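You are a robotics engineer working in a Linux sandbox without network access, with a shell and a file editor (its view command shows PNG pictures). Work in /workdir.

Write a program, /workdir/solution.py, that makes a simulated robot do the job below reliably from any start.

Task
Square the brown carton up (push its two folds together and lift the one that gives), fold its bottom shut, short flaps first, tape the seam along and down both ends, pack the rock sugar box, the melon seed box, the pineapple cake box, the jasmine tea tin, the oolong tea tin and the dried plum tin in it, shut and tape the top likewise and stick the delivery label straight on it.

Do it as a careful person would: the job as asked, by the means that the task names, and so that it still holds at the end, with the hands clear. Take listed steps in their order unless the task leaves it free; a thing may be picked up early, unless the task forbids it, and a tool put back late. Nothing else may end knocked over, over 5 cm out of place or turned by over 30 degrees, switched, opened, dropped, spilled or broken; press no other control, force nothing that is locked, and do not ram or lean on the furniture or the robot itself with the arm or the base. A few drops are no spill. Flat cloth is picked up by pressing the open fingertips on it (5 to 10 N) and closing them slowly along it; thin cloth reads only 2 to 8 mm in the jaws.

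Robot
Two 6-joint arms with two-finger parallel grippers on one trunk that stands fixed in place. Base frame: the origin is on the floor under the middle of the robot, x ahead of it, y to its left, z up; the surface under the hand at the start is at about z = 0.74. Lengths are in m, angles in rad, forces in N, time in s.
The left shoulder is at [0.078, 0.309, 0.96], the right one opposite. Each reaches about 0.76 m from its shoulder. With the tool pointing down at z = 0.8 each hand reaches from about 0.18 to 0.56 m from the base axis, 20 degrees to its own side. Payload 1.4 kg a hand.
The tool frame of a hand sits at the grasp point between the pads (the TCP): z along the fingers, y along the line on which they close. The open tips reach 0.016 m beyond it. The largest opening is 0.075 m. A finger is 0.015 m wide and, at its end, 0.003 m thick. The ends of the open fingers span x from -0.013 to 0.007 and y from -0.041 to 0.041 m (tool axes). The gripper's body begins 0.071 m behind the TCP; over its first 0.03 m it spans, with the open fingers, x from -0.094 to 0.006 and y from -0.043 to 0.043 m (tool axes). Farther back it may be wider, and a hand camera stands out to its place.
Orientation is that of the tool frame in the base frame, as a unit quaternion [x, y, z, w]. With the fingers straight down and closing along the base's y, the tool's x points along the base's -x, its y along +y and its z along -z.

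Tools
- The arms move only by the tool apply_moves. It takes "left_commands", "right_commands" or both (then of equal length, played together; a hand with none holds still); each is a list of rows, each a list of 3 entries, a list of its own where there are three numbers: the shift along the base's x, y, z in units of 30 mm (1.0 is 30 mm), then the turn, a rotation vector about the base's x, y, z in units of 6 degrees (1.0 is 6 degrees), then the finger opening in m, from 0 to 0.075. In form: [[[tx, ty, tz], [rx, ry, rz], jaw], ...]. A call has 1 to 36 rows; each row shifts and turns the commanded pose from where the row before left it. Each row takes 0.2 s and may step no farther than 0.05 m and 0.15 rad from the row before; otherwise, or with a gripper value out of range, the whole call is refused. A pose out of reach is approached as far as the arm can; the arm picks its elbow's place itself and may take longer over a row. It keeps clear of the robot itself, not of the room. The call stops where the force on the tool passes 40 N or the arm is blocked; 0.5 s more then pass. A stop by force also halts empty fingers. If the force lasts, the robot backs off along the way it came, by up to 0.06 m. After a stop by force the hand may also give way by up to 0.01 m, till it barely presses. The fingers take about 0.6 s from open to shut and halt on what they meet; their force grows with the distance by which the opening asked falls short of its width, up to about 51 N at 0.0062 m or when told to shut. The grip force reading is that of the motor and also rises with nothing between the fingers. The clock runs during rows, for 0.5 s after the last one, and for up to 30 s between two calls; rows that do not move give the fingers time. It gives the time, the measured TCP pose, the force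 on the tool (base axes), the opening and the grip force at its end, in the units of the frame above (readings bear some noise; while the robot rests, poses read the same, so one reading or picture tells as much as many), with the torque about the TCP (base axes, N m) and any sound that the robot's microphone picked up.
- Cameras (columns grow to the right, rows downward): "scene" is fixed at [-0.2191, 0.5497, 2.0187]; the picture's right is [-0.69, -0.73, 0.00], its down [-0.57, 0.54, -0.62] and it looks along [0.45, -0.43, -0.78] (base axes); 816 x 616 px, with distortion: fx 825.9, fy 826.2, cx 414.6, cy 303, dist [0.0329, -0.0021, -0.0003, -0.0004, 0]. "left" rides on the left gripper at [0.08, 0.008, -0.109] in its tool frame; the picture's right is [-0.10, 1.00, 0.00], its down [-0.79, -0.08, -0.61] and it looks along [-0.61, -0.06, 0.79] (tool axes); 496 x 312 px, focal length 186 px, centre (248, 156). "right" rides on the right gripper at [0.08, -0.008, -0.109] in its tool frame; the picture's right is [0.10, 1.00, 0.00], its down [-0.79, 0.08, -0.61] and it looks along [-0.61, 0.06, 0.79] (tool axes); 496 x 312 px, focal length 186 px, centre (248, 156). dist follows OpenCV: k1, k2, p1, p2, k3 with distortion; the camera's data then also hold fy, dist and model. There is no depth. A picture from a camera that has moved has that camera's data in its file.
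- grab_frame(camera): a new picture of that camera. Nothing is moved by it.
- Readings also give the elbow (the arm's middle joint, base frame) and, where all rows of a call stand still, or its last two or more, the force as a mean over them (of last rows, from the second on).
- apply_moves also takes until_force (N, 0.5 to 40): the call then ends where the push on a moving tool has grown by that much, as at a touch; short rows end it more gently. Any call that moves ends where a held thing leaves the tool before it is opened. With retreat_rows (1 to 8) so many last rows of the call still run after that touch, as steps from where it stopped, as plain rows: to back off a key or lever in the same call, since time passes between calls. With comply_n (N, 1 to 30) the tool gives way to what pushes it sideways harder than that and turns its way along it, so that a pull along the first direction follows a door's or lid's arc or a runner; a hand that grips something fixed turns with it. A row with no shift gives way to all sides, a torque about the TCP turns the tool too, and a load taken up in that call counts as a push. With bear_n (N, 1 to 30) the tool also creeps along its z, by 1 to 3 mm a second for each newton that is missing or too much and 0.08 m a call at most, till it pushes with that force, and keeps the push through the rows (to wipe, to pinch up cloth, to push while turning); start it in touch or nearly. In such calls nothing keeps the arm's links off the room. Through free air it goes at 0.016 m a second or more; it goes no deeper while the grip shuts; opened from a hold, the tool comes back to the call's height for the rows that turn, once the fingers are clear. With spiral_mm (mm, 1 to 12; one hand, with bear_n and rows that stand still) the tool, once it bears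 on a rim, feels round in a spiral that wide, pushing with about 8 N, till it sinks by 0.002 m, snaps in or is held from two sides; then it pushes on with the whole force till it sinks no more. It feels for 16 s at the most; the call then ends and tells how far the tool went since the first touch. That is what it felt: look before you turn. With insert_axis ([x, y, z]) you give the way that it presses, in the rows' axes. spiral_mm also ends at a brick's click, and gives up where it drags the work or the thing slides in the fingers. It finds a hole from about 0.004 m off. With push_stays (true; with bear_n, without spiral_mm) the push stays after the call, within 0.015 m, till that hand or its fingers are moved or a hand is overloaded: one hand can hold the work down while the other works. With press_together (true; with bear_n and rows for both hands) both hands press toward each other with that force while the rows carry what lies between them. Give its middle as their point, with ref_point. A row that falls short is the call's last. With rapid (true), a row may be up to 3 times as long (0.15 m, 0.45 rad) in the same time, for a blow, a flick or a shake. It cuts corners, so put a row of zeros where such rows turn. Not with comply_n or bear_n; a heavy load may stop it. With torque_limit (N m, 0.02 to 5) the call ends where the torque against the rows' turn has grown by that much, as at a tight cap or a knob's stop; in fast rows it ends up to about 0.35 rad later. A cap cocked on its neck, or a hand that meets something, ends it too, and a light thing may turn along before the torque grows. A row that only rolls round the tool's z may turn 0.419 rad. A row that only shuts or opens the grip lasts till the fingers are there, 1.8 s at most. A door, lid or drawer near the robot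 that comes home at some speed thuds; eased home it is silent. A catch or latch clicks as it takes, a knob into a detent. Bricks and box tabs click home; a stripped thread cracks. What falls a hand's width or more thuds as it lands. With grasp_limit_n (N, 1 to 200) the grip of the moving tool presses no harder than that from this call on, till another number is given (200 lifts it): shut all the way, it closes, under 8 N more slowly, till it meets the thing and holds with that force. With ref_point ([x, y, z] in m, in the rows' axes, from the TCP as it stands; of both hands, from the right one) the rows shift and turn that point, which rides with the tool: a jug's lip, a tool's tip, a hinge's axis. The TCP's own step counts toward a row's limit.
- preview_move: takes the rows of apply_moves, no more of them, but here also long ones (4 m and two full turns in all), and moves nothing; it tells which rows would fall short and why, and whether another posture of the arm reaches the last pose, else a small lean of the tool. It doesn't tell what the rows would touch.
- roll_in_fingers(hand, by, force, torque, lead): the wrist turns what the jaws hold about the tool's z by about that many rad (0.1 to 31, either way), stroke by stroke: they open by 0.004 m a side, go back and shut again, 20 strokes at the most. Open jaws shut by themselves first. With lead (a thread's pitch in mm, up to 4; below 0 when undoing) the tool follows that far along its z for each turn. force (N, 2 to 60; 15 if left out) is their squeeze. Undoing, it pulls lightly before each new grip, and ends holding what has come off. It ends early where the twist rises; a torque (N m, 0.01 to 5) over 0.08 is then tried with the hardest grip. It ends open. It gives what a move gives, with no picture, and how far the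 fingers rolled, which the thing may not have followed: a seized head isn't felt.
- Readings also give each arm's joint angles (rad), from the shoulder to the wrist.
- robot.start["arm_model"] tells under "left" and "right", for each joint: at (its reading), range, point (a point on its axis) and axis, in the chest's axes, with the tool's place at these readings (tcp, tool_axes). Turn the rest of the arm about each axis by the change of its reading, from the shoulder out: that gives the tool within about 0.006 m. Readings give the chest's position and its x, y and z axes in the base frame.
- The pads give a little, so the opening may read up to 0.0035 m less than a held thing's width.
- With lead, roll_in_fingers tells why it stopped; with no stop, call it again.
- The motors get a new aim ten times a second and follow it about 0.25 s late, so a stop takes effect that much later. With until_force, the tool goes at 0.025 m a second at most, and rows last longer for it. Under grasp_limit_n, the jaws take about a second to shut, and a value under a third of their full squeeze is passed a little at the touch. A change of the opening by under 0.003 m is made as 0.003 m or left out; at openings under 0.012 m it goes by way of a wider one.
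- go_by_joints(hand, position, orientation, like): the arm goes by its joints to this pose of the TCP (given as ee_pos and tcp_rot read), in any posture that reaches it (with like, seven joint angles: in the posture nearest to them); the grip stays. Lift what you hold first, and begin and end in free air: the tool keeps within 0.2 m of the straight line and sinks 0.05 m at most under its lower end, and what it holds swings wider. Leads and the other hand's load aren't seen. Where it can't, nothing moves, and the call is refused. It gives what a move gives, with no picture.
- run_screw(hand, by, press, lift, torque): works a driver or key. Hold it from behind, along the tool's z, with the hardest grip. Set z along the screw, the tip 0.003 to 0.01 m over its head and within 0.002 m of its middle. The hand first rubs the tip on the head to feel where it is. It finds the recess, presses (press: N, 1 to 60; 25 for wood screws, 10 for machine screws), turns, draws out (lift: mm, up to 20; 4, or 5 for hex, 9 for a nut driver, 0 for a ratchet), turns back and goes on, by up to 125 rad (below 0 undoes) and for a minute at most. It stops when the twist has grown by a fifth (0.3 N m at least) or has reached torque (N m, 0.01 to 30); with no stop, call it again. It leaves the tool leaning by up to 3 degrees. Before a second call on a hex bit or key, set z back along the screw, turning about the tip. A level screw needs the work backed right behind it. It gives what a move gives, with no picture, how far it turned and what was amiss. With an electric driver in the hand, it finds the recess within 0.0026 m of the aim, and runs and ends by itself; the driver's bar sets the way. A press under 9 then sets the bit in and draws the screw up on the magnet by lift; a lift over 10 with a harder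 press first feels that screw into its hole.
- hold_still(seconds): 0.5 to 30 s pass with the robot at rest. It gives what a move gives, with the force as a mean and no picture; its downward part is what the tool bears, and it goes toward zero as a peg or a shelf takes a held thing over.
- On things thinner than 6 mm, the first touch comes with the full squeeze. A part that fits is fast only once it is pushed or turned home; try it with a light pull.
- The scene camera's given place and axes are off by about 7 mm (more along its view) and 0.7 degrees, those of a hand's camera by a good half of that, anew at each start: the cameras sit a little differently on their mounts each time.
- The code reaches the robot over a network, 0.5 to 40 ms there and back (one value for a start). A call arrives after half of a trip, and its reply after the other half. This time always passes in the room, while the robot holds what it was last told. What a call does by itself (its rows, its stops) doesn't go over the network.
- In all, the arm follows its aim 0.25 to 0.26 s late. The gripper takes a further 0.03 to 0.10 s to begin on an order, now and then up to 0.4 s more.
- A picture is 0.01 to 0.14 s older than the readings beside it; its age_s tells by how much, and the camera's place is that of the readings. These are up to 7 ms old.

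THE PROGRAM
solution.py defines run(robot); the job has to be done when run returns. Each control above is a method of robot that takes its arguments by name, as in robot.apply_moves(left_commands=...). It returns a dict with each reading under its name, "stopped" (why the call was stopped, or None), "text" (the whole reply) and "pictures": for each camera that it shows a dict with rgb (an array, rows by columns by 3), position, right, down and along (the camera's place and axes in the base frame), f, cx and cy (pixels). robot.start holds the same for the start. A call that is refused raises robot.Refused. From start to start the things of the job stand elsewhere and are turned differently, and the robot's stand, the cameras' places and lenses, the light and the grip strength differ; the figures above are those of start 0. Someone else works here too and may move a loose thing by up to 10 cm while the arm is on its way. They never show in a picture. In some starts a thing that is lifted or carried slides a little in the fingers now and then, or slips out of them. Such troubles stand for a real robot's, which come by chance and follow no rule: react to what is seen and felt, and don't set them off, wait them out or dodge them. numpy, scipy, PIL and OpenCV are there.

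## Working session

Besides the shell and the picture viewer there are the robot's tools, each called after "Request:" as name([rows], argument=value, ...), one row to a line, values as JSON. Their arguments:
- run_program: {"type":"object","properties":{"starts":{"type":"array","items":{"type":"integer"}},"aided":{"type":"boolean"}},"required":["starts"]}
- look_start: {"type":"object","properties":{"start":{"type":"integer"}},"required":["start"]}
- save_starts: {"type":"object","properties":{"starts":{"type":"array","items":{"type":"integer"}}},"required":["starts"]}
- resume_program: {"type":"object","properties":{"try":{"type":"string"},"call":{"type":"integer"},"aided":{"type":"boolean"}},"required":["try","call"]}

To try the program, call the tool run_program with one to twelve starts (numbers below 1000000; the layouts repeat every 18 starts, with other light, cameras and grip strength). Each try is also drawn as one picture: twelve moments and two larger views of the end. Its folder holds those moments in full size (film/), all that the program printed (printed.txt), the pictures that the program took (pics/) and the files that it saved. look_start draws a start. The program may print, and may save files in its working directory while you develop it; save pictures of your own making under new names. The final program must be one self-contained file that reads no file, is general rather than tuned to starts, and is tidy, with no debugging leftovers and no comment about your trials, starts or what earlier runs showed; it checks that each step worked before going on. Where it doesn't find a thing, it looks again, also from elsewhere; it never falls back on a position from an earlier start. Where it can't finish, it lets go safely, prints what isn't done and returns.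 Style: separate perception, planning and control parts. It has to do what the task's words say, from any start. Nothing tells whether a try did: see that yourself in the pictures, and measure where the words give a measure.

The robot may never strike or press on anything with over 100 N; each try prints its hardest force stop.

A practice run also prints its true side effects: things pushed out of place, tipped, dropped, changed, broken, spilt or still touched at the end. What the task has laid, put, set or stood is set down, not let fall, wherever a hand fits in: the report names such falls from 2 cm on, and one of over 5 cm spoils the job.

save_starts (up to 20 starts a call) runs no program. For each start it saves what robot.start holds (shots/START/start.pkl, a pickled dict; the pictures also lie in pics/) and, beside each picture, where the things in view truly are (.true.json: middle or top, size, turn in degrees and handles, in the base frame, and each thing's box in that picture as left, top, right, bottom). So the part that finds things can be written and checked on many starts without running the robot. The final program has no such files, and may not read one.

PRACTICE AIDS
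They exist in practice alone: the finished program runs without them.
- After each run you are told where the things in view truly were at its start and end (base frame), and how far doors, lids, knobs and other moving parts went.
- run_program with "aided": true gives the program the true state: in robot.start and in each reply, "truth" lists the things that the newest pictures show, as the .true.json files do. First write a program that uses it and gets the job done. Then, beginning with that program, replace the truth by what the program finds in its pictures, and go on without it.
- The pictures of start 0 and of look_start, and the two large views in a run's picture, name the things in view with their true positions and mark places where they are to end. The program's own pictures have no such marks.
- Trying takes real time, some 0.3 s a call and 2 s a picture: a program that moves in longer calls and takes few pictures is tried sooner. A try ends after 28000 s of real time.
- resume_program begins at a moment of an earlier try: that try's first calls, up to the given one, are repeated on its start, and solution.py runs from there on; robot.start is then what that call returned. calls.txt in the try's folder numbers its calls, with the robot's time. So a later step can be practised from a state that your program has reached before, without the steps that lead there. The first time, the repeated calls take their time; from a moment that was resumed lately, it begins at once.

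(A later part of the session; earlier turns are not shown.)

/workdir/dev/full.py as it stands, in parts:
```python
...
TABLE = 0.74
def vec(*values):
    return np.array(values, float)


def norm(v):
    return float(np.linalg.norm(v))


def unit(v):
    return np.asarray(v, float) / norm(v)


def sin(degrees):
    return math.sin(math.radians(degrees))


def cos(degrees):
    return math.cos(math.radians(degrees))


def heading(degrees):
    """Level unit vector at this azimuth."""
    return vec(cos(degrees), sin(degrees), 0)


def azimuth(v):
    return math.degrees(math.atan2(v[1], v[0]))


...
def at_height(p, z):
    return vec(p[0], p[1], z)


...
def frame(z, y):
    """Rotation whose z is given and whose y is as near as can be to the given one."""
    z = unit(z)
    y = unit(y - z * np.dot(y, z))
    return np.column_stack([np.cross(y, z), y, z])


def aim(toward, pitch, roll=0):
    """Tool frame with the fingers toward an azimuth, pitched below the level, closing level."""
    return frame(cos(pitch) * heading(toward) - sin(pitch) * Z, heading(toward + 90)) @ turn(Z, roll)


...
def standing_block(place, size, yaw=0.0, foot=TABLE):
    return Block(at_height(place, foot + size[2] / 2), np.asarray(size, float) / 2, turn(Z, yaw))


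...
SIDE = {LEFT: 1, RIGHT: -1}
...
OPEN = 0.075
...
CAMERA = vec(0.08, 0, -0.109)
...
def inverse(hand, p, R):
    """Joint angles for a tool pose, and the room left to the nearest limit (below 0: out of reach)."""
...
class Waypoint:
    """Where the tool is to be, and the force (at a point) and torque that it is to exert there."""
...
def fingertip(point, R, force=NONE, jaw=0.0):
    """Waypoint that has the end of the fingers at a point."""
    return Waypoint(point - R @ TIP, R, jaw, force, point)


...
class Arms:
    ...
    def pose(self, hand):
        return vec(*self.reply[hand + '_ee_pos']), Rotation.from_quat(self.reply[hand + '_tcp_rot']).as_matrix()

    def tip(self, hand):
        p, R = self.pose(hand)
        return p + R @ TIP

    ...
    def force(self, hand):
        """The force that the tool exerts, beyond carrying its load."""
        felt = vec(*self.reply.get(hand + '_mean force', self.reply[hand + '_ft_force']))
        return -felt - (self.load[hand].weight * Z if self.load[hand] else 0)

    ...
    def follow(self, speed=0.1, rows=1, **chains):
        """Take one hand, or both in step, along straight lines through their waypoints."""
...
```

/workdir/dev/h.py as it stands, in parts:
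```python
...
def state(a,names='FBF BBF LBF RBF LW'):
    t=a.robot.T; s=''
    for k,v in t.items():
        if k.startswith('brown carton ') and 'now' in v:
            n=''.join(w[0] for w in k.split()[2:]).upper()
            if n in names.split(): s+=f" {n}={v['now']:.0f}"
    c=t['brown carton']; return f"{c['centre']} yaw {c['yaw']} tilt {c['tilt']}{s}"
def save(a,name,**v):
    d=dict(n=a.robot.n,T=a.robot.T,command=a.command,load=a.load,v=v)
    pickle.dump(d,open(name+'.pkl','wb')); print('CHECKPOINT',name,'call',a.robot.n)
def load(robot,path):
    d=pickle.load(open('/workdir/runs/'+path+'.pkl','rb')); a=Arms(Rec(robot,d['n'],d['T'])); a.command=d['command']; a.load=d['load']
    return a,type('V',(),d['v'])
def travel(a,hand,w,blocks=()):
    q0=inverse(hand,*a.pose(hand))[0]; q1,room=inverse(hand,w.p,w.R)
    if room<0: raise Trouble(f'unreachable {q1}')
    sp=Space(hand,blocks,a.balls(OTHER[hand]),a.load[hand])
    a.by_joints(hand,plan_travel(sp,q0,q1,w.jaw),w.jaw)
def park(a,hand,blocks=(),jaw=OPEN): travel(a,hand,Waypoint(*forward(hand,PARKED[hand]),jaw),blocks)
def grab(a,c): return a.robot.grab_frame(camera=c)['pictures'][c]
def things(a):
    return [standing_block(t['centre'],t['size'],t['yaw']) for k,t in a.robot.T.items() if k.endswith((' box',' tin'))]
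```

View /workdir/runs/043_start0/film.png

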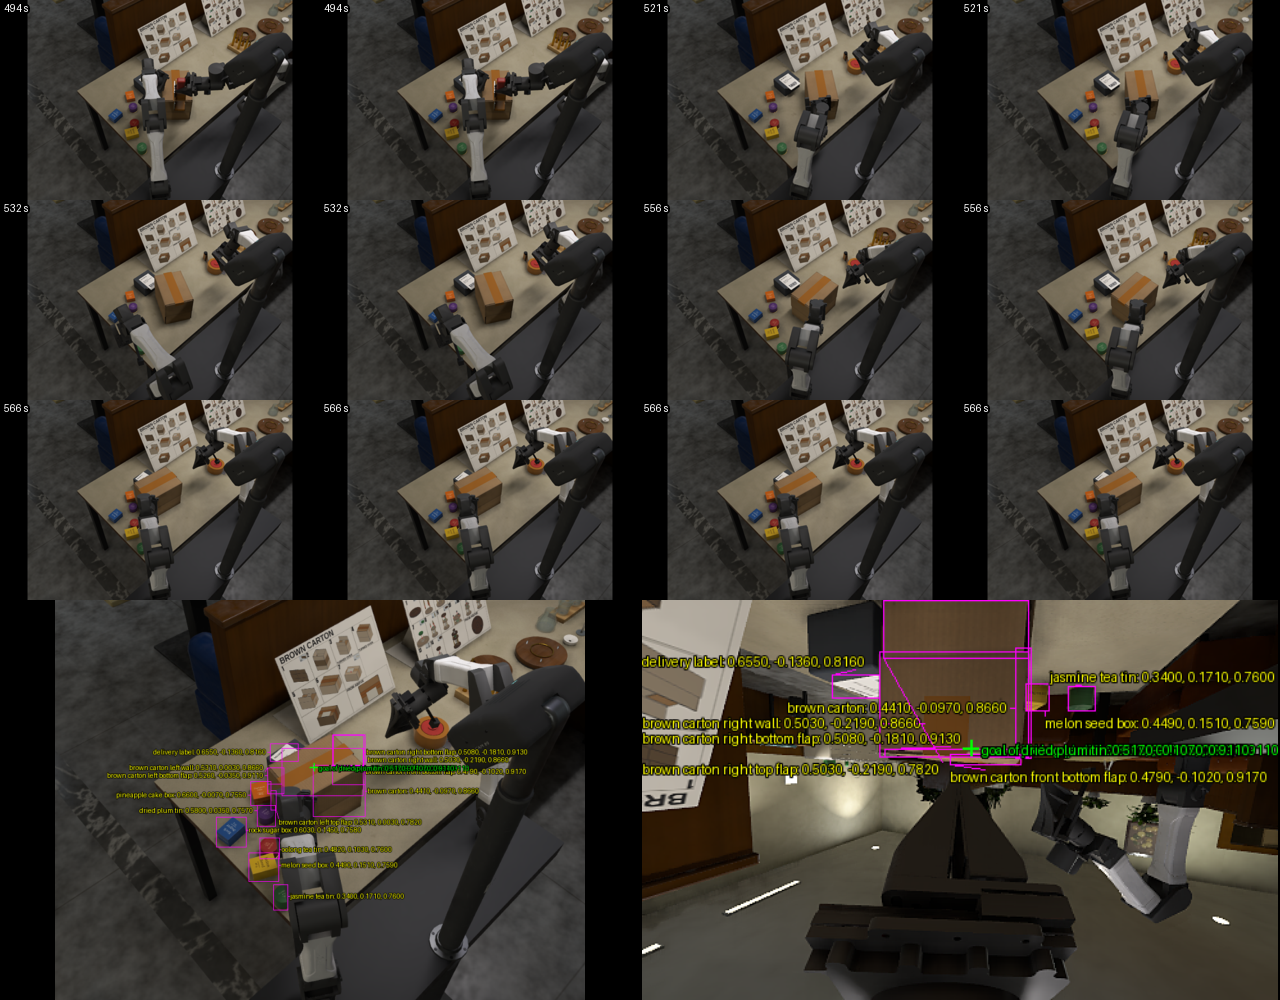

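```bash
cd /workdir; cat runs/018_start0/printed.txt | cut -c1-200; ls runs/043_start0/pics runs/043_start0/film
```

```text
left [-0.0113  0.1112  0.0025] [-1.8  3.3  0.2]
right [ 0.0124 -0.1108  0.0024] [ 0.1 -3.8 -0.4]
   carton [0.4, -0.104, 0.743] -84.0 1  FBF=0 LBF=0 BBFk=0 LW=90 BWk=90 FTF=0 LTF=1 BTFk=0 RBF=1 RW=90 RTF=-0
[ 0.16  3.26 -0.15] [ 0.66 -3.57 -0.45] {'name': 'brown carton inside', 'top': [0.395, -0.107, 0.818], 'size': [0.208, 0.138], 'yaw': -84.0}
   carton [0.395, -0.094, 0.755] -85.0 7  FBF=0 LBF=0 BBFk=0 LW=75 BWk=105 FTF=0 LTF=1 BTFk=0 RBF=1 RW=75 RTF=-0
[-0.1   2.17 -0.54] [ 0.   -1.71 -0.83] {'name': 'brown carton inside', 'top': [0.395, -0.107, 0.818], 'size': [0.208, 0.138], 'yaw': -84.0}
   carton [0.399, -0.09, 0.77] -82.0 15  FBF=0 LBF=0 BBFk=0 LW=65 BWk=115 FTF=0 LTF=1 BTFk=0 RBF=1 RW=65 RTF=-0
[-0.61  1.07 -0.11] [ 0.03 -1.15 -1.32] {'name': 'brown carton inside', 'top': [0.395, -0.107, 0.818], 'size': [0.208, 0.138], 'yaw': -84.0}
   carton [0.4, -0.066, 0.742] -83.0 0  FBF=0 LBF=0 BBFk=0 LW=79 BWk=101 FTF=0 LTF=1 BTFk=0 RBF=1 RW=79 RTF=-0
[-0.02 -0.28 -0.58] [-0.02 -0.05 -0.28] {'name': 'brown carton inside', 'top': [0.395, -0.107, 0.818], 'size': [0.208, 0.138], 'yaw': -84.0}
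   carton [0.4, -0.066, 0.742] -83.0 0  FBF=0 LBF=0 BBFk=0 LW=79 BWk=101 FTF=0 LTF=1 BTFk=0 RBF=1 RW=79 RTF=-0
[-0.39  0.24 -0.43] [-1.04  0.18 -0.35] {'name': 'brown carton inside', 'top': [0.395, -0.107, 0.818], 'size': [0.208, 0.138], 'yaw': -84.0}
   carton [0.4, -0.066, 0.742] -83.0 0  FBF=0 LBF=0 BBFk=0 LW=79 BWk=101 FTF=0 LTF=1 BTFk=0 RBF=1 RW=79 RTF=-0
[-0.11 -0.18 -0.2 ] [-0.18  0.13 -0.18] {'name': 'brown carton inside', 'top': [0.395, -0.107, 0.818], 'size': [0.208, 0.138], 'yaw': -84.0}
CHECKPOINT b call 71 t 85.4
runs/043_start0/film:
00_494s.png
01_494s.png
02_521s.png
03_521s.png
04_532s.png
05_532s.png
06_556s.png
07_556s.png
08_566s.png
09_566s.png
10_566s.png
11_566s.png

runs/043_start0/pics:
394_scene.json
394_scene.png
408_scene.json
408_scene.png
416_scene.json
416_scene.png
```

```bash
cd /workdir; cat runs/020_start0/printed.txt | cut -c1-170 | grep -v carton; cat > solution.py <<'E'
import sys; sys.path.insert(0,'/workdir/dev')
from h import *
def squeeze_R(hand,e,lean,fwd,roll=0):
    n=SIDE[hand]*e; f=np.cross(Z,e)
    z=n*sin(lean)+cos(lean)*(-Z*cos(fwd)+f*sin(fwd))
    if roll==0: return frame(z,np.cross(Z,z))
    R=frame(z,n); return R if R[:,1]@np.cross(Z,z)>0 else frame(z,-n)
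def cf(a):
    c=a.robot.T['brown carton']; e=heading(c['yaw']); f=np.cross(Z,e); return at_height(vec(*c['centre'])+0.076*f,TABLE),e,f
def run(robot):
    a,_=load(robot,'043_start0/a'); C,e,f=cf(a)
    def both(P,gap,F,roll,up=0): return {h:fingertip(P-SIDE[h]*e*(0.1165+gap),squeeze_R(h,e,50,45,roll),F*SIDE[h]*e+up*Z) for h in SIDE}
    def go(*ws,speed=0.05): a.follow(speed,3,**{h:[w[h] for w in ws]+[ws[-1][h]] for h in SIDE})
    def show(t): print(t,state(a,''),*[((a.force(h)@np.array([e,f,Z]).T).round(1),((a.tip(h)-C)@np.array([e,f,Z]).T*1e3).round()) for h in SIDE])
    G=C-0.056*f+0.092*Z
    for F,roll in ((9,0),(4,1),(9,1)):
        go(both(G,0.015,0,roll),speed=0.1); go(both(G,0,F,roll)); show(f'grip {F} {roll}')
        for dz in (0.015,0.035,0): go(both(G+dz*Z,0,F,roll,0.4 if dz else 0)); show(dz)
        go(both(G,0.015,0,roll))
E
```

```text
 t=93.0 l p=[ 0.2549 -0.0542  0.8923] err=[-2.6149  1.8923 -1.9443] rerr=[-0.2 -0.1 -0.1] F=[-0.2  0.9  0.6] T=[0.03, -0.02, 0.0] w=0.0598 g=0.0
 t=95.7 l p=[ 0.2955 -0.0948  0.9097] err=[ 1.1398 -7.6109 16.7   ] rerr=[-1.3 -3.2 -1.1] F=[ 0.03 -0.77  1.95] T=[0.38, -0.4, -0.11] w=0.0027 g=50.8
 t=97.2 l p=[ 0.3245 -0.0801  0.9716] err=[ -1.5018   3.204  -11.4678] rerr=[ 1.9  0.3 -0.5] F=[-0.7  0.4 -1.4] T=[0.02, -0.04, 0.03] w=0.0027 g=51.1
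 t=98.5 l p=[ 0.3644 -0.0747  1.018 ] err=[-3.9048  3.4098 -7.9577] rerr=[ 1.3  0.3 -0. ] F=[-0.7  0.8 -1.7] T=[-0.05, -0.09, 0.04] w=0.0027 g=51.0
 t=99.8 l p=[ 0.4137 -0.0698  1.027 ] err=[-0.3733  2.6902 -0.14  ] rerr=[ 0.4 -1.   0.2] F=[-0.4  1.2 -1.9] T=[0.04, -0.07, 0.01] w=0.0027 g=51.1
 t=101.1 l p=[ 0.456  -0.0666  0.9844] err=[ 0.4159  0.7933 -2.0347] rerr=[ 0.  -1.2  0. ] F=[-1.8  1.7 -1.3] T=[-0.02, -0.05, 0.01] w=0.0027 g=51.4
 t=102.4 l p=[ 0.4569 -0.0671  0.9772] err=[ 1.3159  0.2933 10.7653] rerr=[-0.6 -1.6  0.2] F=[ 0.7 -1.4  4.2] T=[0.43, 0.15, -0.02] w=0.0027 g=51.1
CHECKPOINT b call 88 t 106.0
```

Request:
resume_program(try="043_start0", call=337, aided=true)

```text
start 0: the program ran to its end; ended at 586 s after 18 calls; force stops 0; side effects: none; picture: runs/044_start0/film.png
truly, at the start (base frame, m): brown carton middle [0.411, -0.158, 0.742], turned -86.0 degrees; rock sugar box middle [0.603, 0.145, 0.758], turned 8.0 degrees; brown carton inside top [0.366, -0.162, 0.818], turned -86.0 degrees; melon seed box middle [0.45, 0.15, 0.759], turned 157.0 degrees; pineapple cake box middle [0.66, -0.007, 0.755], turned -118.0 degrees; jasmine tea tin middle [0.34, 0.171, 0.76], turned -101.0 degrees; oolong tea tin middle [0.47, 0.046, 0.76], turned 104.0 degrees; dried plum tin middle [0.544, 0.015, 0.757], turned -81.0 degrees; delivery label middle [0.629, -0.14, 0.815], turned -90.0 degrees; brown carton front bottom flap middle [0.322, -0.165, 0.742], turned to 0.0 degrees (shut 90.0, open 0.0); brown carton left bottom flap middle [0.324, -0.13, 0.748], turned to 0.0 degrees (shut 90.0, open 0.0); brown carton back bottom flap middle [0.333, -0.314, 0.751], turned to 0.0 degrees (shut 90.0, open 0.0); brown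 carton left wall middle [0.408, -0.123, 0.748], turned to 2.0 degrees (shut 90.0, open 0.0); brown carton back wall middle [0.422, -0.308, 0.751], turned to 178.0 degrees (shut 90.0, open 0.0); brown carton front top flap middle [0.5, -0.152, 0.742], turned to 0.0 degrees (shut 90.0, open 0.0); brown carton left top flap middle [0.493, -0.117, 0.748], turned to 0.0 degrees (shut 90.0, open 0.0)
truly, at the end (base frame, m): brown carton middle [0.351, -0.154, 0.866], turned -82.0 degrees; rock sugar box middle [0.603, 0.145, 0.758], turned 8.0 degrees; brown carton inside top [0.427, -0.143, 0.911], turned -82.0 degrees; melon seed box middle [0.449, 0.151, 0.759], turned 155.0 degrees; pineapple cake box middle [0.66, -0.007, 0.755], turned -118.0 degrees; jasmine tea tin middle [0.34, 0.171, 0.76], turned -101.0 degrees; oolong tea tin middle [0.482, 0.103, 0.76], turned 111.0 degrees; dried plum tin middle [0.58, 0.035, 0.757], turned -88.0 degrees; delivery label middle [0.629, -0.14, 0.815], turned -90.0 degrees; brown carton left wall middle [0.411, -0.033, 0.866], turned to 89.2 degrees (shut 90.0, open 0.0); brown carton right wall middle [0.444, -0.255, 0.866], turned to 89.2 degrees (shut 90.0, open 0.0); brown carton left top flap middle [0.411, -0.033, 0.782], turned to 0.1 degrees (shut 90.0, open 0.0); brown carton right top flap middle [0.444, -0.255, 0.782], turned to -0.0 degrees (shut 90.0, open 0.0); brown carton left bottom flap middle [0.416, -0.071, 0.911], turned to 93.5 degrees (shut 90.0, open 0.0); brown carton right bottom flap middle [0.439, -0.217, 0.913], turned to 89.8 degrees (shut 90.0, open 0.0); brown carton front top flap middle [0.351, -0.154, 0.778], turned to -0.2 degrees (shut 90.0, open 0.0)
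truly, parts that move: brown carton front bottom flap turns from 90 (shut) to 0 (open) degrees: 0 at the start, 0 to 90.2 on the way, 90.1 at the end; brown carton left bottom flap turns from 90 (shut) to 0 (open) degrees: 0 at the start, 0 to 93.7 on the way, 93.5 at the end; brown carton back bottom flap turns from 90 (shut) to 0 (open) degrees: 0 at the start, 0 to 90.3 on the way, 90 at the end; brown carton left wall turns from 90 (shut) to 0 (open) degrees: 2 at the start, 2 to 89.3 on the way, 89.2 at the end; brown carton back wall turns from 90 (shut) to 0 (open) degrees: 178 at the start, 90.7 to 178 on the way, 90.7 at the end; brown carton front top flap turns from 90 (shut) to 0 (open) degrees: 0 at the start, -1.4 to 0 on the way, -0.2 at the end; brown carton left top flap turns from 90 (shut) to 0 (open) degrees: 0 at the start, 0 to 0.2 on the way, 0.1 at the end; brown carton right bottom flap turns from 90 (shut) to 0 (open) degrees: 90 at the start, 89.8 to 90 on the way, 89.8 at the end
grip 9 0 [0.353, -0.156, 0.866] yaw -84.0 tilt 90 (array([ 9.2,  0.2, -0.8]), array([-109.,  -54.,  106.])) (array([-9. ,  0.2,  0.3]), array([114., -60.,  93.]))
0.015 [0.351, -0.155, 0.871] yaw -84.0 tilt 90 (array([ 8.1, -0.4,  0.9]), array([-110.,  -55.,  114.])) (array([-7.4,  0.3,  0.6]), array([113., -61., 106.]))
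0.035 [0.355, -0.156, 0.891] yaw -83.0 tilt 98 (array([ 7.8, -0.3,  1.2]), array([-110.,  -55.,  134.])) (array([-7.9,  0.2,  1. ]), array([113., -60., 126.]))
0 [0.354, -0.156, 0.866] yaw -82.0 tilt 90 (array([ 8.3, -0.2, -0.5]), array([-109.,  -55.,  105.])) (array([-7.9,  0.1, -0.7]), array([114., -59.,  95.]))
grip 4 1 [0.354, -0.154, 0.866] yaw -82.0 tilt 90 (array([3.2, 0.4, 0. ]), array([-111.,  -56.,  101.])) (array([-3.5, -0.3, -0.1]), array([113., -59.,  94.]))
0.015 [0.355, -0.153, 0.876] yaw -82.0 tilt 94 (array([2.7, 0.3, 0.8]), array([-113.,  -56.,  112.])) (array([-2.6,  0.1,  0.6]), array([112., -60., 108.]))
0.035 [0.348, -0.155, 0.866] yaw -81.0 tilt 90 (array([3. , 0.6, 1.1]), array([-112.,  -55.,  132.])) (array([-2.6,  0. ,  0.5]), array([113., -59., 127.]))
0 [0.349, -0.155, 0.866] yaw -81.0 tilt 90 (array([ 2.4,  0.2, -0.4]), array([-111.,  -55.,  100.])) (array([-2.4, -0. , -0.3]), array([114., -59.,  96.]))
grip 9 1 [0.351, -0.156, 0.866] yaw -81.0 tilt 90 (array([ 9.4,  1. , -1.1]), array([-109.,  -56.,  106.])) (array([-9. ,  0.4, -0.5]), array([113., -60.,  96.]))
0.015 [0.352, -0.154, 0.876] yaw -81.0 tilt 93 (array([ 8.3, -0.2,  0.4]), array([-110.,  -56.,  114.])) (array([-7.9,  0.1,  1. ]), array([112., -61., 107.]))
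0.035 [0.358, -0.154, 0.898] yaw -81.0 tilt 102 (array([ 8.3, -0.2,  0.3]), array([-111.,  -55.,  134.])) (array([-7.5, -0.2,  1.2]), array([112., -60., 128.]))
0 [0.353, -0.156, 0.866] yaw -81.0 tilt 90 (array([ 8. , -0.1, -1.6]), array([-109.,  -55.,  104.])) (array([-7.9,  0.4, -1.3]), array([113., -59.,  97.]))
```

```bash
cd /workdir
cat > solution.py <<'E'
import sys; sys.path.insert(0,'/workdir/dev')
from h import *
def squeeze_R(hand,e,lean,fwd,roll=0):
    n=SIDE[hand]*e; f=np.cross(Z,e)
    z=n*sin(lean)+cos(lean)*(-Z*cos(fwd)+f*sin(fwd))
    if roll==0: return frame(z,np.cross(Z,z))
    R=frame(z,n); return R if R[:,1]@np.cross(Z,z)>0 else frame(z,-n)
def cf(a):
    c=a.robot.T['brown carton']; e=heading(c['yaw']); f=np.cross(Z,e); return at_height(vec(*c['centre'])+0.076*f,TABLE),e,f
def run(robot):
    a,_=load(robot,'043_start0/a'); C,e,f=cf(a)
    def both(P,gap,F,fwd=45,up=0): return {h:fingertip(P-SIDE[h]*e*(0.1165+gap),squeeze_R(h,e,52,fwd),F*SIDE[h]*e+up*Z) for h in SIDE}
    def go(*ws,speed=0.05): a.follow(speed,3,**{h:[w[h] for w in ws]+[ws[-1][h]] for h in SIDE})
    def show(t): print(t,state(a,''),*[((a.force(h)@np.array([e,f,Z]).T).round(1),((a.tip(h)-C)@np.array([e,f,Z]).T*1e3).round()) for h in SIDE])
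    G=C-0.056*f+0.089*Z
    go(both(G,0.015,0,65)); go(both(G,0,3,65),both(G,0,10,65)); show('grip')
    for df,z,fw in ((-0.05,0.135,60),(-0.05,0.165,50),(-0.06,0.19,40),(-0.09,0.19,30),(-0.104,0.175,30)):
        go(both(C+df*f+z*Z,0,10,fw,0.7)); show(z)
    grab(a,'scene'); save(a,'a',C=C,e=e,f=f)
E
```

```text
(no output)
```

Request:
resume_program(try="043_start0", call=337, aided=true)

```text
start 0: the program ran to its end; ended at 564 s after 8 calls; force stops 0; side effects: none; picture: runs/045_start0/film.png
truly, at the start (base frame, m): brown carton middle [0.411, -0.158, 0.742], turned -86.0 degrees; rock sugar box middle [0.603, 0.145, 0.758], turned 8.0 degrees; brown carton inside top [0.366, -0.162, 0.818], turned -86.0 degrees; melon seed box middle [0.45, 0.15, 0.759], turned 157.0 degrees; pineapple cake box middle [0.66, -0.007, 0.755], turned -118.0 degrees; jasmine tea tin middle [0.34, 0.171, 0.76], turned -101.0 degrees; oolong tea tin middle [0.47, 0.046, 0.76], turned 104.0 degrees; dried plum tin middle [0.544, 0.015, 0.757], turned -81.0 degrees; delivery label middle [0.629, -0.14, 0.815], turned -90.0 degrees; brown carton front bottom flap middle [0.322, -0.165, 0.742], turned to 0.0 degrees (shut 90.0, open 0.0); brown carton left bottom flap middle [0.324, -0.13, 0.748], turned to 0.0 degrees (shut 90.0, open 0.0); brown carton back bottom flap middle [0.333, -0.314, 0.751], turned to 0.0 degrees (shut 90.0, open 0.0); brown carton left wall middle [0.408, -0.123, 0.748], turned to 2.0 degrees (shut 90.0, open 0.0); brown carton back wall middle [0.422, -0.308, 0.751], turned to 178.0 degrees (shut 90.0, open 0.0); brown carton front top flap middle [0.5, -0.152, 0.742], turned to 0.0 degrees (shut 90.0, open 0.0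); brown carton left top flap middle [0.493, -0.117, 0.748], turned to 0.0 degrees (shut 90.0, open 0.0)
truly, at the end (base frame, m): brown carton middle [0.391, -0.168, 0.895], turned -105.0 degrees; rock sugar box middle [0.603, 0.145, 0.758], turned 8.0 degrees; melon seed box middle [0.449, 0.151, 0.759], turned 155.0 degrees; pineapple cake box middle [0.66, -0.007, 0.755], turned -118.0 degrees; jasmine tea tin middle [0.34, 0.171, 0.76], turned -101.0 degrees; oolong tea tin middle [0.482, 0.103, 0.76], turned 111.0 degrees; dried plum tin middle [0.58, 0.035, 0.757], turned -88.0 degrees; delivery label middle [0.629, -0.14, 0.815], turned -90.0 degrees; brown carton front top flap middle [0.305, -0.145, 0.896], turned to -0.6 degrees (shut 90.0, open 0.0); brown carton right top flap middle [0.28, -0.255, 0.819], turned to -0.0 degrees (shut 90.0, open 0.0); brown carton right wall middle [0.362, -0.277, 0.819], turned to 89.3 degrees (shut 90.0, open 0.0); brown carton right bottom flap middle [0.417, -0.252, 0.818], turned to 89.8 degrees (shut 90.0, open 0.0); brown carton left top flap middle [0.337, -0.039, 0.818], turned to 0.1 degrees (shut 90.0, open 0.0); brown carton front bottom flap middle [0.44, -0.181, 0.857], turned to 90.2 degrees (shut 90.0, open 0.0); brown carton left wall middle [0.419, -0.061, 0.818], turned to 89.3 degrees (shut 90.0, open 0.0); brown carton back bottom flap middle [0.439, -0.183, 0.78], turned to 90.1 degrees (shut 90.0, open 0.0)
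truly, parts that move: brown carton front bottom flap turns from 90 (shut) to 0 (open) degrees: 0 at the start, 0 to 90.2 on the way, 90.2 at the end; brown carton left bottom flap turns from 90 (shut) to 0 (open) degrees: 0 at the start, 0 to 93.6 on the way, 92.1 at the end; brown carton back bottom flap turns from 90 (shut) to 0 (open) degrees: 0 at the start, 0 to 90.1 on the way, 90.1 at the end; brown carton left wall turns from 90 (shut) to 0 (open) degrees: 2 at the start, 2 to 89.3 on the way, 89.3 at the end; brown carton back wall turns from 90 (shut) to 0 (open) degrees: 178 at the start, 178 to 178 on the way, 178 at the end; brown carton front top flap turns from 90 (shut) to 0 (open) degrees: 0 at the start, -0.9 to 0 on the way, -0.6 at the end; brown carton left top flap turns from 90 (shut) to 0 (open) degrees: 0 at the start, 0 to 0.2 on the way, 0.1 at the end; brown carton right wall turns from 90 (shut) to 0 (open) degrees: 89.3 at the start, 89.3 to 89.3 on the way, 89.3 at the end
grip [0.352, -0.155, 0.868] yaw -83.0 tilt 91 (array([ 9.2,  0.2, -0.8]), array([-110.,  -56.,  101.])) (array([-8.3, -0.2,  1.2]), array([113., -60.,  89.]))
0.135 [0.372, -0.153, 0.917] yaw -81.0 tilt 113 (array([8.8, 0. , 0.7]), array([-109.,  -50.,  147.])) (array([-8.4, -0.1,  0.7]), array([114., -53., 134.]))
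0.165 [0.409, -0.148, 0.896] yaw -82.0 tilt 143 (array([8.8, 0.3, 0.6]), array([-109.,  -50.,  174.])) (array([-8.4,  0.1,  0.6]), array([114., -53., 165.]))
0.19 [0.391, -0.168, 0.895] yaw -105.0 tilt 180 (array([-0. ,  0.2,  0.5]), array([-79., -68., 239.])) (array([-0.2,  0.1,  0.3]), array([ 86., -76., 199.]))
0.19 [0.391, -0.168, 0.895] yaw -105.0 tilt 180 (array([0.3, 0. , 0.5]), array([-78., -94., 239.])) (array([ 0.1, -0. ,  0.4]), array([  84., -103.,  204.]))
0.175 [0.391, -0.168, 0.895] yaw -105.0 tilt 180 (array([-0.1, -0.5, -0.2]), array([ -76., -108.,  231.])) (array([-0.3, -0.4,  0.3]), array([  84., -117.,  191.]))
CHECKPOINT a call 345
```

```bash
cd /workdir
cat > solution.py <<'E'
import sys; sys.path.insert(0,'/workdir/dev')
from h import *
def squeeze_R(hand,e,lean,fwd):
    n=SIDE[hand]*e; f=np.cross(Z,e)
    z=n*sin(lean)+cos(lean)*(-Z*cos(fwd)+f*sin(fwd))
    R=frame(z,n); return R if R[:,1]@np.cross(Z,z)>0 else frame(z,-n)
def cf(a):
    c=a.robot.T['brown carton']; e=heading(c['yaw']); f=np.cross(Z,e); return at_height(vec(*c['centre'])+0.076*f,TABLE),e,f
def run(robot):
    a,_=load(robot,'043_start0/a'); C,e,f=cf(a)
    def both(P,gap,F,fwd=45,up=0): return {h:fingertip(P-SIDE[h]*e*(0.1165+gap),squeeze_R(h,e,42,fwd),F*SIDE[h]*e+up*Z) for h in SIDE}
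    def go(*ws,speed=0.05): a.follow(speed,2,**{h:[w[h] for w in ws]+[ws[-1][h]] for h in SIDE})
    def show(t): print(t,state(a,''),*[((a.force(h)@np.array([e,f,Z]).T).round(1),((a.tip(h)-C)@np.array([e,f,Z]).T*1e3).round()) for h in SIDE])
    G=C+0.112*Z
    go(both(G,0.015,0,40),speed=0.1); go(both(G,0,3,40),both(G,0,7,40)); show('grip')
    G=G-0.10*f; go(both(G,0,7,30,0.3),both(G,0,7,30,0)); show('back')
    E=at_height(G+0.076*f,TABLE); r=norm(G-E)
    for el,fw in ((110,30),(95,30),(80,25),(65,20),(55,15)):
        P=E+r*(cos(el)*f+sin(el)*Z); go(both(P,0,7,fw,-1)); show(el)
    P=at_height(P-0.02*f,TABLE+0.078); go(both(P,0,7,10,-1.5)); show('down'); grab(a,'scene')
    G=P-0.14*f; go(both(G,0,7,30,0.3),both(G,0,7,30,0)); show('back')
    E=at_height(G+0.067*f,TABLE); r=norm(G-E)
    for el,fw in ((115,30),(100,30),(85,25),(70,20),(55,15),(41,10)):
        P=E+r*(cos(el)*f+sin(el)*Z); go(both(P,0,7,fw,-1)); show(el)
    go(both(P,0,0,10),both(P,0.02,0,10)); go(both(P+0.1*Z,0.05,0,20)); grab(a,'scene'); show('end'); save(a,'a')
E
```

```text
(no output)
```

Request:
resume_program(try="043_start0", call=337, aided=true)

```text
start 0: the program ran to its end; ended at 587 s after 20 calls; force stops 0; side effects: none; picture: runs/046_start0/film.png
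truly, at the start (base frame, m): brown carton middle [0.411, -0.158, 0.742], turned -86.0 degrees; rock sugar box middle [0.603, 0.145, 0.758], turned 8.0 degrees; brown carton inside top [0.366, -0.162, 0.818], turned -86.0 degrees; melon seed box middle [0.45, 0.15, 0.759], turned 157.0 degrees; pineapple cake box middle [0.66, -0.007, 0.755], turned -118.0 degrees; jasmine tea tin middle [0.34, 0.171, 0.76], turned -101.0 degrees; oolong tea tin middle [0.47, 0.046, 0.76], turned 104.0 degrees; dried plum tin middle [0.544, 0.015, 0.757], turned -81.0 degrees; delivery label middle [0.629, -0.14, 0.815], turned -90.0 degrees; brown carton front bottom flap middle [0.322, -0.165, 0.742], turned to 0.0 degrees (shut 90.0, open 0.0); brown carton left bottom flap middle [0.324, -0.13, 0.748], turned to 0.0 degrees (shut 90.0, open 0.0); brown carton back bottom flap middle [0.333, -0.314, 0.751], turned to 0.0 degrees (shut 90.0, open 0.0); brown carton left wall middle [0.408, -0.123, 0.748], turned to 2.0 degrees (shut 90.0, open 0.0); brown carton back wall middle [0.422, -0.308, 0.751], turned to 178.0 degrees (shut 90.0, open 0.0); brown carton front top flap middle [0.5, -0.152, 0.742], turned to 0.0 degrees (shut 90.0, open 0.0); brown carton left top flap middle [0.493, -0.117, 0.748], turned to 0.0 degrees (shut 90.0, open 0.0)
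truly, at the end (base frame, m): brown carton middle [0.397, -0.153, 0.866], turned -80.0 degrees; rock sugar box middle [0.603, 0.145, 0.758], turned 8.0 degrees; brown carton inside top [0.473, -0.14, 0.911], turned -80.0 degrees; melon seed box middle [0.449, 0.151, 0.759], turned 155.0 degrees; pineapple cake box middle [0.66, -0.007, 0.755], turned -118.0 degrees; jasmine tea tin middle [0.34, 0.171, 0.76], turned -101.0 degrees; oolong tea tin middle [0.482, 0.103, 0.76], turned 111.0 degrees; dried plum tin middle [0.58, 0.035, 0.757], turned -88.0 degrees; delivery label middle [0.629, -0.14, 0.815], turned -90.0 degrees; brown carton right wall middle [0.492, -0.251, 0.866], turned to 89.2 degrees (shut 90.0, open 0.0); brown carton left wall middle [0.454, -0.03, 0.866], turned to 89.2 degrees (shut 90.0, open 0.0); brown carton right bottom flap middle [0.486, -0.213, 0.913], turned to 89.8 degrees (shut 90.0, open 0.0); brown carton left bottom flap middle [0.46, -0.068, 0.911], turned to 93.5 degrees (shut 90.0, open 0.0); brown carton right top flap middle [0.492, -0.25, 0.782], turned to 1.5 degrees (shut 90.0, open 0.0); brown carton left top flap middle [0.454, -0.03, 0.782], turned to 0.1 degrees (shut 90.0, open 0.0); brown carton front bottom flap middle [0.435, -0.146, 0.917], turned to 90.1 degrees (shut 90.0, open 0.0)
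truly, parts that move: brown carton front bottom flap turns from 90 (shut) to 0 (open) degrees: 0 at the start, 0 to 90.2 on the way, 90.1 at the end; brown carton left bottom flap turns from 90 (shut) to 0 (open) degrees: 0 at the start, 0 to 93.6 on the way, 93.5 at the end; brown carton back bottom flap turns from 90 (shut) to 0 (open) degrees: 0 at the start, 0 to 0 on the way, 0 at the end; brown carton left wall turns from 90 (shut) to 0 (open) degrees: 2 at the start, 2 to 89.3 on the way, 89.2 at the end; brown carton back wall turns from 90 (shut) to 0 (open) degrees: 178 at the start, 178 to 178 on the way, 178 at the end; brown carton front top flap turns from 90 (shut) to 0 (open) degrees: 0 at the start, -0.9 to 1.5 on the way, -0.9 at the end; brown carton left top flap turns from 90 (shut) to 0 (open) degrees: 0 at the start, 0 to 0.2 on the way, 0.1 at the end; brown carton right wall turns from 90 (shut) to 0 (open) degrees: 89.3 at the start, 89.2 to 89.3 on the way, 89.2 at the end
.0 tilt 90 (array([ 7.1,  0.9, -0.6]), array([-111.,   -1.,  122.])) (array([-6.3, -0.3,  0.7]), array([112.,  -4., 113.]))
back [0.252, -0.169, 0.866] yaw -83.0 tilt 90 (array([ 5.4, -0.2, -0.4]), array([-109.,  -97.,  121.])) (array([-5.2,  0. ,  0.6]), array([ 114., -103.,  112.]))
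110 [0.274, -0.165, 0.878] yaw -82.0 tilt 91 (array([5.2, 1. , 0.3]), array([-112.,  -77.,  129.])) (array([-4. ,  0.6,  0.7]), array([111., -78., 126.]))
95 [0.311, -0.159, 0.894] yaw -81.0 tilt 98 (array([4.9, 0.9, 0.7]), array([-112.,  -42.,  137.])) (array([-4.3,  0.8,  0.2]), array([111., -43., 134.]))
80 [0.35, -0.156, 0.901] yaw -81.0 tilt 104 (array([ 5.9,  1.4, -0.1]), array([-111.,   -6.,  137.])) (array([-4.6,  1. ,  0.9]), array([112.,  -6., 132.]))
65 [0.379, -0.151, 0.878] yaw -81.0 tilt 94 (array([6. , 1.6, 0.3]), array([-112.,   28.,  124.])) (array([-4.3,  1.2,  1. ]), array([112.,  27., 120.]))
55 [0.4, -0.149, 0.866] yaw -81.0 tilt 90 (array([ 6.4,  1.2, -1. ]), array([-110.,   49.,  116.])) (array([-4.8,  1.4, -0.5]), array([112.,  50., 114.]))
down [0.396, -0.15, 0.866] yaw -81.0 tilt 90 (array([ 4.1, -0.4, -1.1]), array([-110.,   38.,   87.])) (array([-4.5, -0.1, -1.9]), array([112.,  36.,  86.]))
back [0.26, -0.17, 0.869] yaw -83.0 tilt 90 (array([ 5.7, -2.4, -1.5]), array([-107.,  -99.,   91.])) (array([-6. , -0.5,  1. ]), array([ 115., -113.,   76.]))
115 [0.278, -0.164, 0.882] yaw -80.0 tilt 94 (array([4.1, 0.3, 0.9]), array([-111.,  -86.,   96.])) (array([-3.8,  0.5,  1. ]), array([111., -93.,  90.]))
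100 [0.313, -0.162, 0.899] yaw -80.0 tilt 102 (array([ 5.1,  0.2, -0.1]), array([-110.,  -59.,  108.])) (array([-3.9,  0.6,  0.6]), array([112., -66.,  99.]))
85 [0.346, -0.159, 0.906] yaw -79.0 tilt 107 (array([ 5.8,  0.7, -0. ]), array([-109.,  -31.,  112.])) (array([-4.4,  0.9,  1.1]), array([113., -37., 101.]))
70 [0.367, -0.156, 0.897] yaw -79.0 tilt 102 (array([ 5.9,  1.3, -0.4]), array([-109.,   -6.,  105.])) (array([-4.4,  1.4,  0.6]), array([113., -10.,  95.]))
55 [0.382, -0.153, 0.875] yaw -80.0 tilt 93 (array([ 5.5,  1. , -0.2]), array([-110.,   18.,   91.])) (array([-4.2,  1. ,  0.4]), array([112.,  13.,  82.]))
41 [0.397, -0.153, 0.866] yaw -80.0 tilt 90 (array([ 5. ,  1.5, -0.1]), array([-108.,   38.,   78.])) (array([-4.5,  1.4, -0.6]), array([114.,  32.,  73.]))
end [0.397, -0.153, 0.866] yaw -80.0 tilt 90 (array([-0.7, -1.3,  0.3]), array([-165.,   40.,  168.])) (array([0.5, 0.5, 0.1]), array([167.,  37., 162.]))
CHECKPOINT a call 357
```

```bash
cd /workdir
cat > solution.py <<'E'
import sys; sys.path.insert(0,'/workdir/dev')
from h import *
def squeeze_R(hand,e,lean,fwd):
    n=SIDE[hand]*e; f=np.cross(Z,e)
    z=n*sin(lean)+cos(lean)*(-Z*cos(fwd)+f*sin(fwd))
    R=frame(z,n); return R if R[:,1]@np.cross(Z,z)>0 else frame(z,-n)
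def cf(a):
    c=a.robot.T['brown carton']; e=heading(c['yaw']); f=np.cross(Z,e); return at_height(vec(*c['centre'])+0.076*f,TABLE),e,f
def run(robot):
    a,_=load(robot,'043_start0/a'); C,e,f=cf(a)
    def both(P,gap,F,fwd=45,up=0): return {h:fingertip(P-SIDE[h]*e*(0.1165+gap),squeeze_R(h,e,42,fwd),F*SIDE[h]*e+up*Z) for h in SIDE}
    def go(*ws,speed=0.06): a.follow(speed,2,**{h:[w[h] for w in ws]+[ws[-1][h]] for h in SIDE})
    def show(t): print(t,state(a,''),*[((a.force(h)@np.array([e,f,Z]).T).round(1),((a.tip(h)-C)@np.array([e,f,Z]).T*1e3).round()) for h in SIDE])
    G=C+0.112*Z
    for stage,(back,high,f0) in enumerate(((0.076,0.112,65),(0.067,0.076,60))):
        go(both(G,0.015,0,f0),speed=0.1); go(both(G,0,3,f0),both(G,0,9,f0)); show('grip')
        r=math.hypot(back,high); e0=math.degrees(math.atan2(high,-back)); turn_by=f0-5
        end=C+(0.0 if stage else -0.02)*f; E=end-high*f; P1=E+r*(cos(e0-turn_by)*f+sin(e0-turn_by)*Z)
        go(*[both(at_height(G+(P1-G)*t,TABLE+r*sin(e0-turn_by*t)+0.008),0,9,f0-turn_by*t,0.7) for t in (0.2,0.4,0.6,0.8,1)]); show('air')
        for el in np.linspace(e0-turn_by,e0-90,3):
            P=E+r*(cos(el)*f+sin(el)*Z); go(both(P,0,9,5,-2)); show(round(el))
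        go(both(P,0,0,5),both(P,0.015,0,5)); grab(a,'scene'); show('free'); G=P
    go(both(P+0.1*Z,0.05,0,20)); grab(a,'scene'); show('end'); save(a,'a')
E
```

```text
(no output)
```

Request:
resume_program(try="043_start0", call=337, aided=true)

```text
start 0: the program ran to its end; ended at 586 s after 18 calls; force stops 0; side effects: none; picture: runs/047_start0/film.png
truly, at the start (base frame, m): brown carton middle [0.411, -0.158, 0.742], turned -86.0 degrees; rock sugar box middle [0.603, 0.145, 0.758], turned 8.0 degrees; brown carton inside top [0.366, -0.162, 0.818], turned -86.0 degrees; melon seed box middle [0.45, 0.15, 0.759], turned 157.0 degrees; pineapple cake box middle [0.66, -0.007, 0.755], turned -118.0 degrees; jasmine tea tin middle [0.34, 0.171, 0.76], turned -101.0 degrees; oolong tea tin middle [0.47, 0.046, 0.76], turned 104.0 degrees; dried plum tin middle [0.544, 0.015, 0.757], turned -81.0 degrees; delivery label middle [0.629, -0.14, 0.815], turned -90.0 degrees; brown carton front bottom flap middle [0.322, -0.165, 0.742], turned to 0.0 degrees (shut 90.0, open 0.0); brown carton left bottom flap middle [0.324, -0.13, 0.748], turned to 0.0 degrees (shut 90.0, open 0.0); brown carton back bottom flap middle [0.333, -0.314, 0.751], turned to 0.0 degrees (shut 90.0, open 0.0); brown carton left wall middle [0.408, -0.123, 0.748], turned to 2.0 degrees (shut 90.0, open 0.0); brown carton back wall middle [0.422, -0.308, 0.751], turned to 178.0 degrees (shut 90.0, open 0.0); brown carton front top flap middle [0.5, -0.152, 0.742], turned to 0.0 degrees (shut 90.0, open 0.0); brown carton left top flap middle [0.493, -0.117, 0.748], turned to 0.0 degrees (shut 90.0, open 0.0)
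truly, at the end (base frame, m): brown carton middle [0.495, -0.131, 0.792], turned -81.0 degrees; rock sugar box middle [0.603, 0.145, 0.758], turned 8.0 degrees; brown carton inside top [0.419, -0.143, 0.748], turned -81.0 degrees; melon seed box middle [0.449, 0.151, 0.759], turned 155.0 degrees; pineapple cake box middle [0.66, -0.007, 0.755], turned -118.0 degrees; jasmine tea tin middle [0.34, 0.171, 0.76], turned -101.0 degrees; oolong tea tin middle [0.482, 0.103, 0.76], turned 111.0 degrees; dried plum tin middle [0.58, 0.035, 0.757], turned -88.0 degrees; delivery label middle [0.629, -0.14, 0.815], turned -90.0 degrees; brown carton left top flap middle [0.402, -0.033, 0.877], turned to 0.1 degrees (shut 90.0, open 0.0); brown carton right top flap middle [0.436, -0.254, 0.877], turned to -0.0 degrees (shut 90.0, open 0.0); brown carton right wall middle [0.436, -0.254, 0.792], turned to 89.3 degrees (shut 90.0, open 0.0); brown carton left wall middle [0.402, -0.033, 0.792], turned to 89.3 degrees (shut 90.0, open 0.0); brown carton back top flap middle [0.344, -0.156, 0.881], turned to 1.3 degrees (shut 90.0, open 0.0); brown carton front top flap middle [0.495, -0.131, 0.881], turned to -0.9 degrees (shut 90.0, open 0.0); brown carton right bottom flap middle [0.43, -0.216, 0.746], turned to 89.8 degrees (shut 90.0, open 0.0)
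truly, parts that move: brown carton front bottom flap turns from 90 (shut) to 0 (open) degrees: 0 at the start, 0 to 90.2 on the way, 90.1 at the end; brown carton left bottom flap turns from 90 (shut) to 0 (open) degrees: 0 at the start, 0 to 93.6 on the way, 91.4 at the end; brown carton back bottom flap turns from 90 (shut) to 0 (open) degrees: 0 at the start, 0 to 90.1 on the way, 90 at the end; brown carton left wall turns from 90 (shut) to 0 (open) degrees: 2 at the start, 2 to 89.3 on the way, 89.3 at the end; brown carton back wall turns from 90 (shut) to 0 (open) degrees: 178 at the start, 90.7 to 178 on the way, 90.7 at the end; brown carton front top flap turns from 90 (shut) to 0 (open) degrees: 0 at the start, -0.9 to 0 on the way, -0.9 at the end; brown carton left top flap turns from 90 (shut) to 0 (open) degrees: 0 at the start, 0 to 0.2 on the way, 0.1 at the end; brown carton right wall turns from 90 (shut) to 0 (open) degrees: 89.3 at the start, 89.3 to 89.3 on the way, 89.3 at the end
grip [0.348, -0.155, 0.867] yaw -83.0 tilt 90 (array([ 8.9,  0.8, -0.5]), array([-110.,   -4.,  121.])) (array([-7.9,  0. ,  0.6]), array([112.,  -6., 112.]))
air [0.325, -0.161, 0.943] yaw -81.0 tilt 148 (array([7.9, 0.8, 0.4]), array([-108.,  -72.,  139.])) (array([-7. ,  0.9,  0.7]), array([113., -75., 133.]))
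64 [0.333, -0.157, 0.933] yaw -81.0 tilt 156 (array([ 5.9,  0.3, -0.3]), array([-111.,  -74.,  125.])) (array([-5.6,  0.1,  0.5]), array([112., -77., 123.]))
49 [0.38, -0.149, 0.909] yaw -81.0 tilt 173 (array([5.9, 1.2, 0.5]), array([-112.,  -47.,  101.])) (array([-5.4,  1.1,  0.2]), array([111., -51., 100.]))
34 [0.41, -0.148, 0.895] yaw -82.0 tilt 180 (array([ 6.9,  1. , -1. ]), array([-109.,  -24.,   83.])) (array([-6.3,  1.1, -0.4]), array([113., -27.,  76.]))
free [0.41, -0.148, 0.895] yaw -81.0 tilt 180 (array([-0.3, -0.8,  0.5]), array([-130.,  -20.,   75.])) (array([0.7, 1. , 0.1]), array([131., -21.,  77.]))
grip [0.412, -0.147, 0.895] yaw -81.0 tilt 180 (array([ 9.5,  0.6, -0.7]), array([-109.,  -20.,   87.])) (array([-8.7,  0.3,  0.2]), array([112., -25.,  76.]))
air [0.441, -0.144, 0.889] yaw -81.0 tilt 126 (array([ 8.4,  0.9, -0.2]), array([-109.,  -49.,  117.])) (array([-6.9,  1. ,  0.8]), array([113., -56., 108.]))
76 [0.439, -0.142, 0.875] yaw -81.0 tilt 125 (array([ 5.6, -0.3,  0. ]), array([-111.,  -52.,  104.])) (array([-5.6,  0.2,  0.7]), array([111., -58.,  96.]))
59 [0.474, -0.134, 0.836] yaw -81.0 tilt 107 (array([6.1, 0.3, 0.3]), array([-112.,  -24.,   88.])) (array([-5.1,  1.1, -0.1]), array([110., -29.,  85.]))
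41 [0.495, -0.131, 0.793] yaw -81.0 tilt 90 (array([5.8, 0.7, 0.2]), array([-113.,   -2.,   67.])) (array([-4.5,  1.4, -0.2]), array([110.,  -7.,  67.]))
free [0.495, -0.131, 0.792] yaw -81.0 tilt 90 (array([-0.3, -0.6,  0.4]), array([-131.,    1.,   66.])) (array([ 0.5,  0.7, -0.1]), array([132.,   1.,  67.]))
end [0.495, -0.131, 0.792] yaw -81.0 tilt 90 (array([-0.4, -0.3,  0.2]), array([-164.,   -0.,  168.])) (array([ 0.4, -0.3, -0.1]), array([168.,  -2., 163.]))
CHECKPOINT a call 355
```

```bash
cd /workdir
cat > solution.py <<'E'
import sys; sys.path.insert(0,'/workdir/dev')
from h import *
def run(robot):
    a,_=load(robot,'047_start0/a')
    box=[standing_block(vec(0.419,-0.143),(0.227,0.156,0.18),-81)]+things(a)
    park(a,'left',box); park(a,'right',box); grab(a,'scene'); save(a,'a')
    P=vec(0.42,0.03,0.99)
    d=unit(vec(0.35,0.93,-0.05)); 
    best=None
    for az in range(30,90,5):
        for pi in range(10,50,5):
            for ro in (-90,0,90):
                R=aim(az,pi,ro); v=R@unit(vec(-0.5,0,0.86)); p=P+0.05*Z-0.26*v-R@CAMERA
                room=inverse('right',p,R)[1]
                if room>0.1 and (best is None or abs(v[2])<best[0]): best=(abs(v[2]),p,R,v)
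    _,p,R,v=best; print(v)
    travel(a,'right',Waypoint(p,R,OPEN),box)
    for yaw,jaw in ((-90,0.06),(-180,0.06),(-90,0.0),(-180,0),(0,0.06)):
        try: travel(a,'left',Waypoint(P,aim(azimuth(v)+yaw,88),jaw),box); grab(a,'right'); print(yaw,jaw,a.pose('left')[0]); pickle.dump(a.pose('left'),open(f'p{yaw}_{jaw}.pkl','wb'))
        except Trouble as t: print(t)
E
```

```text
(no output)
```

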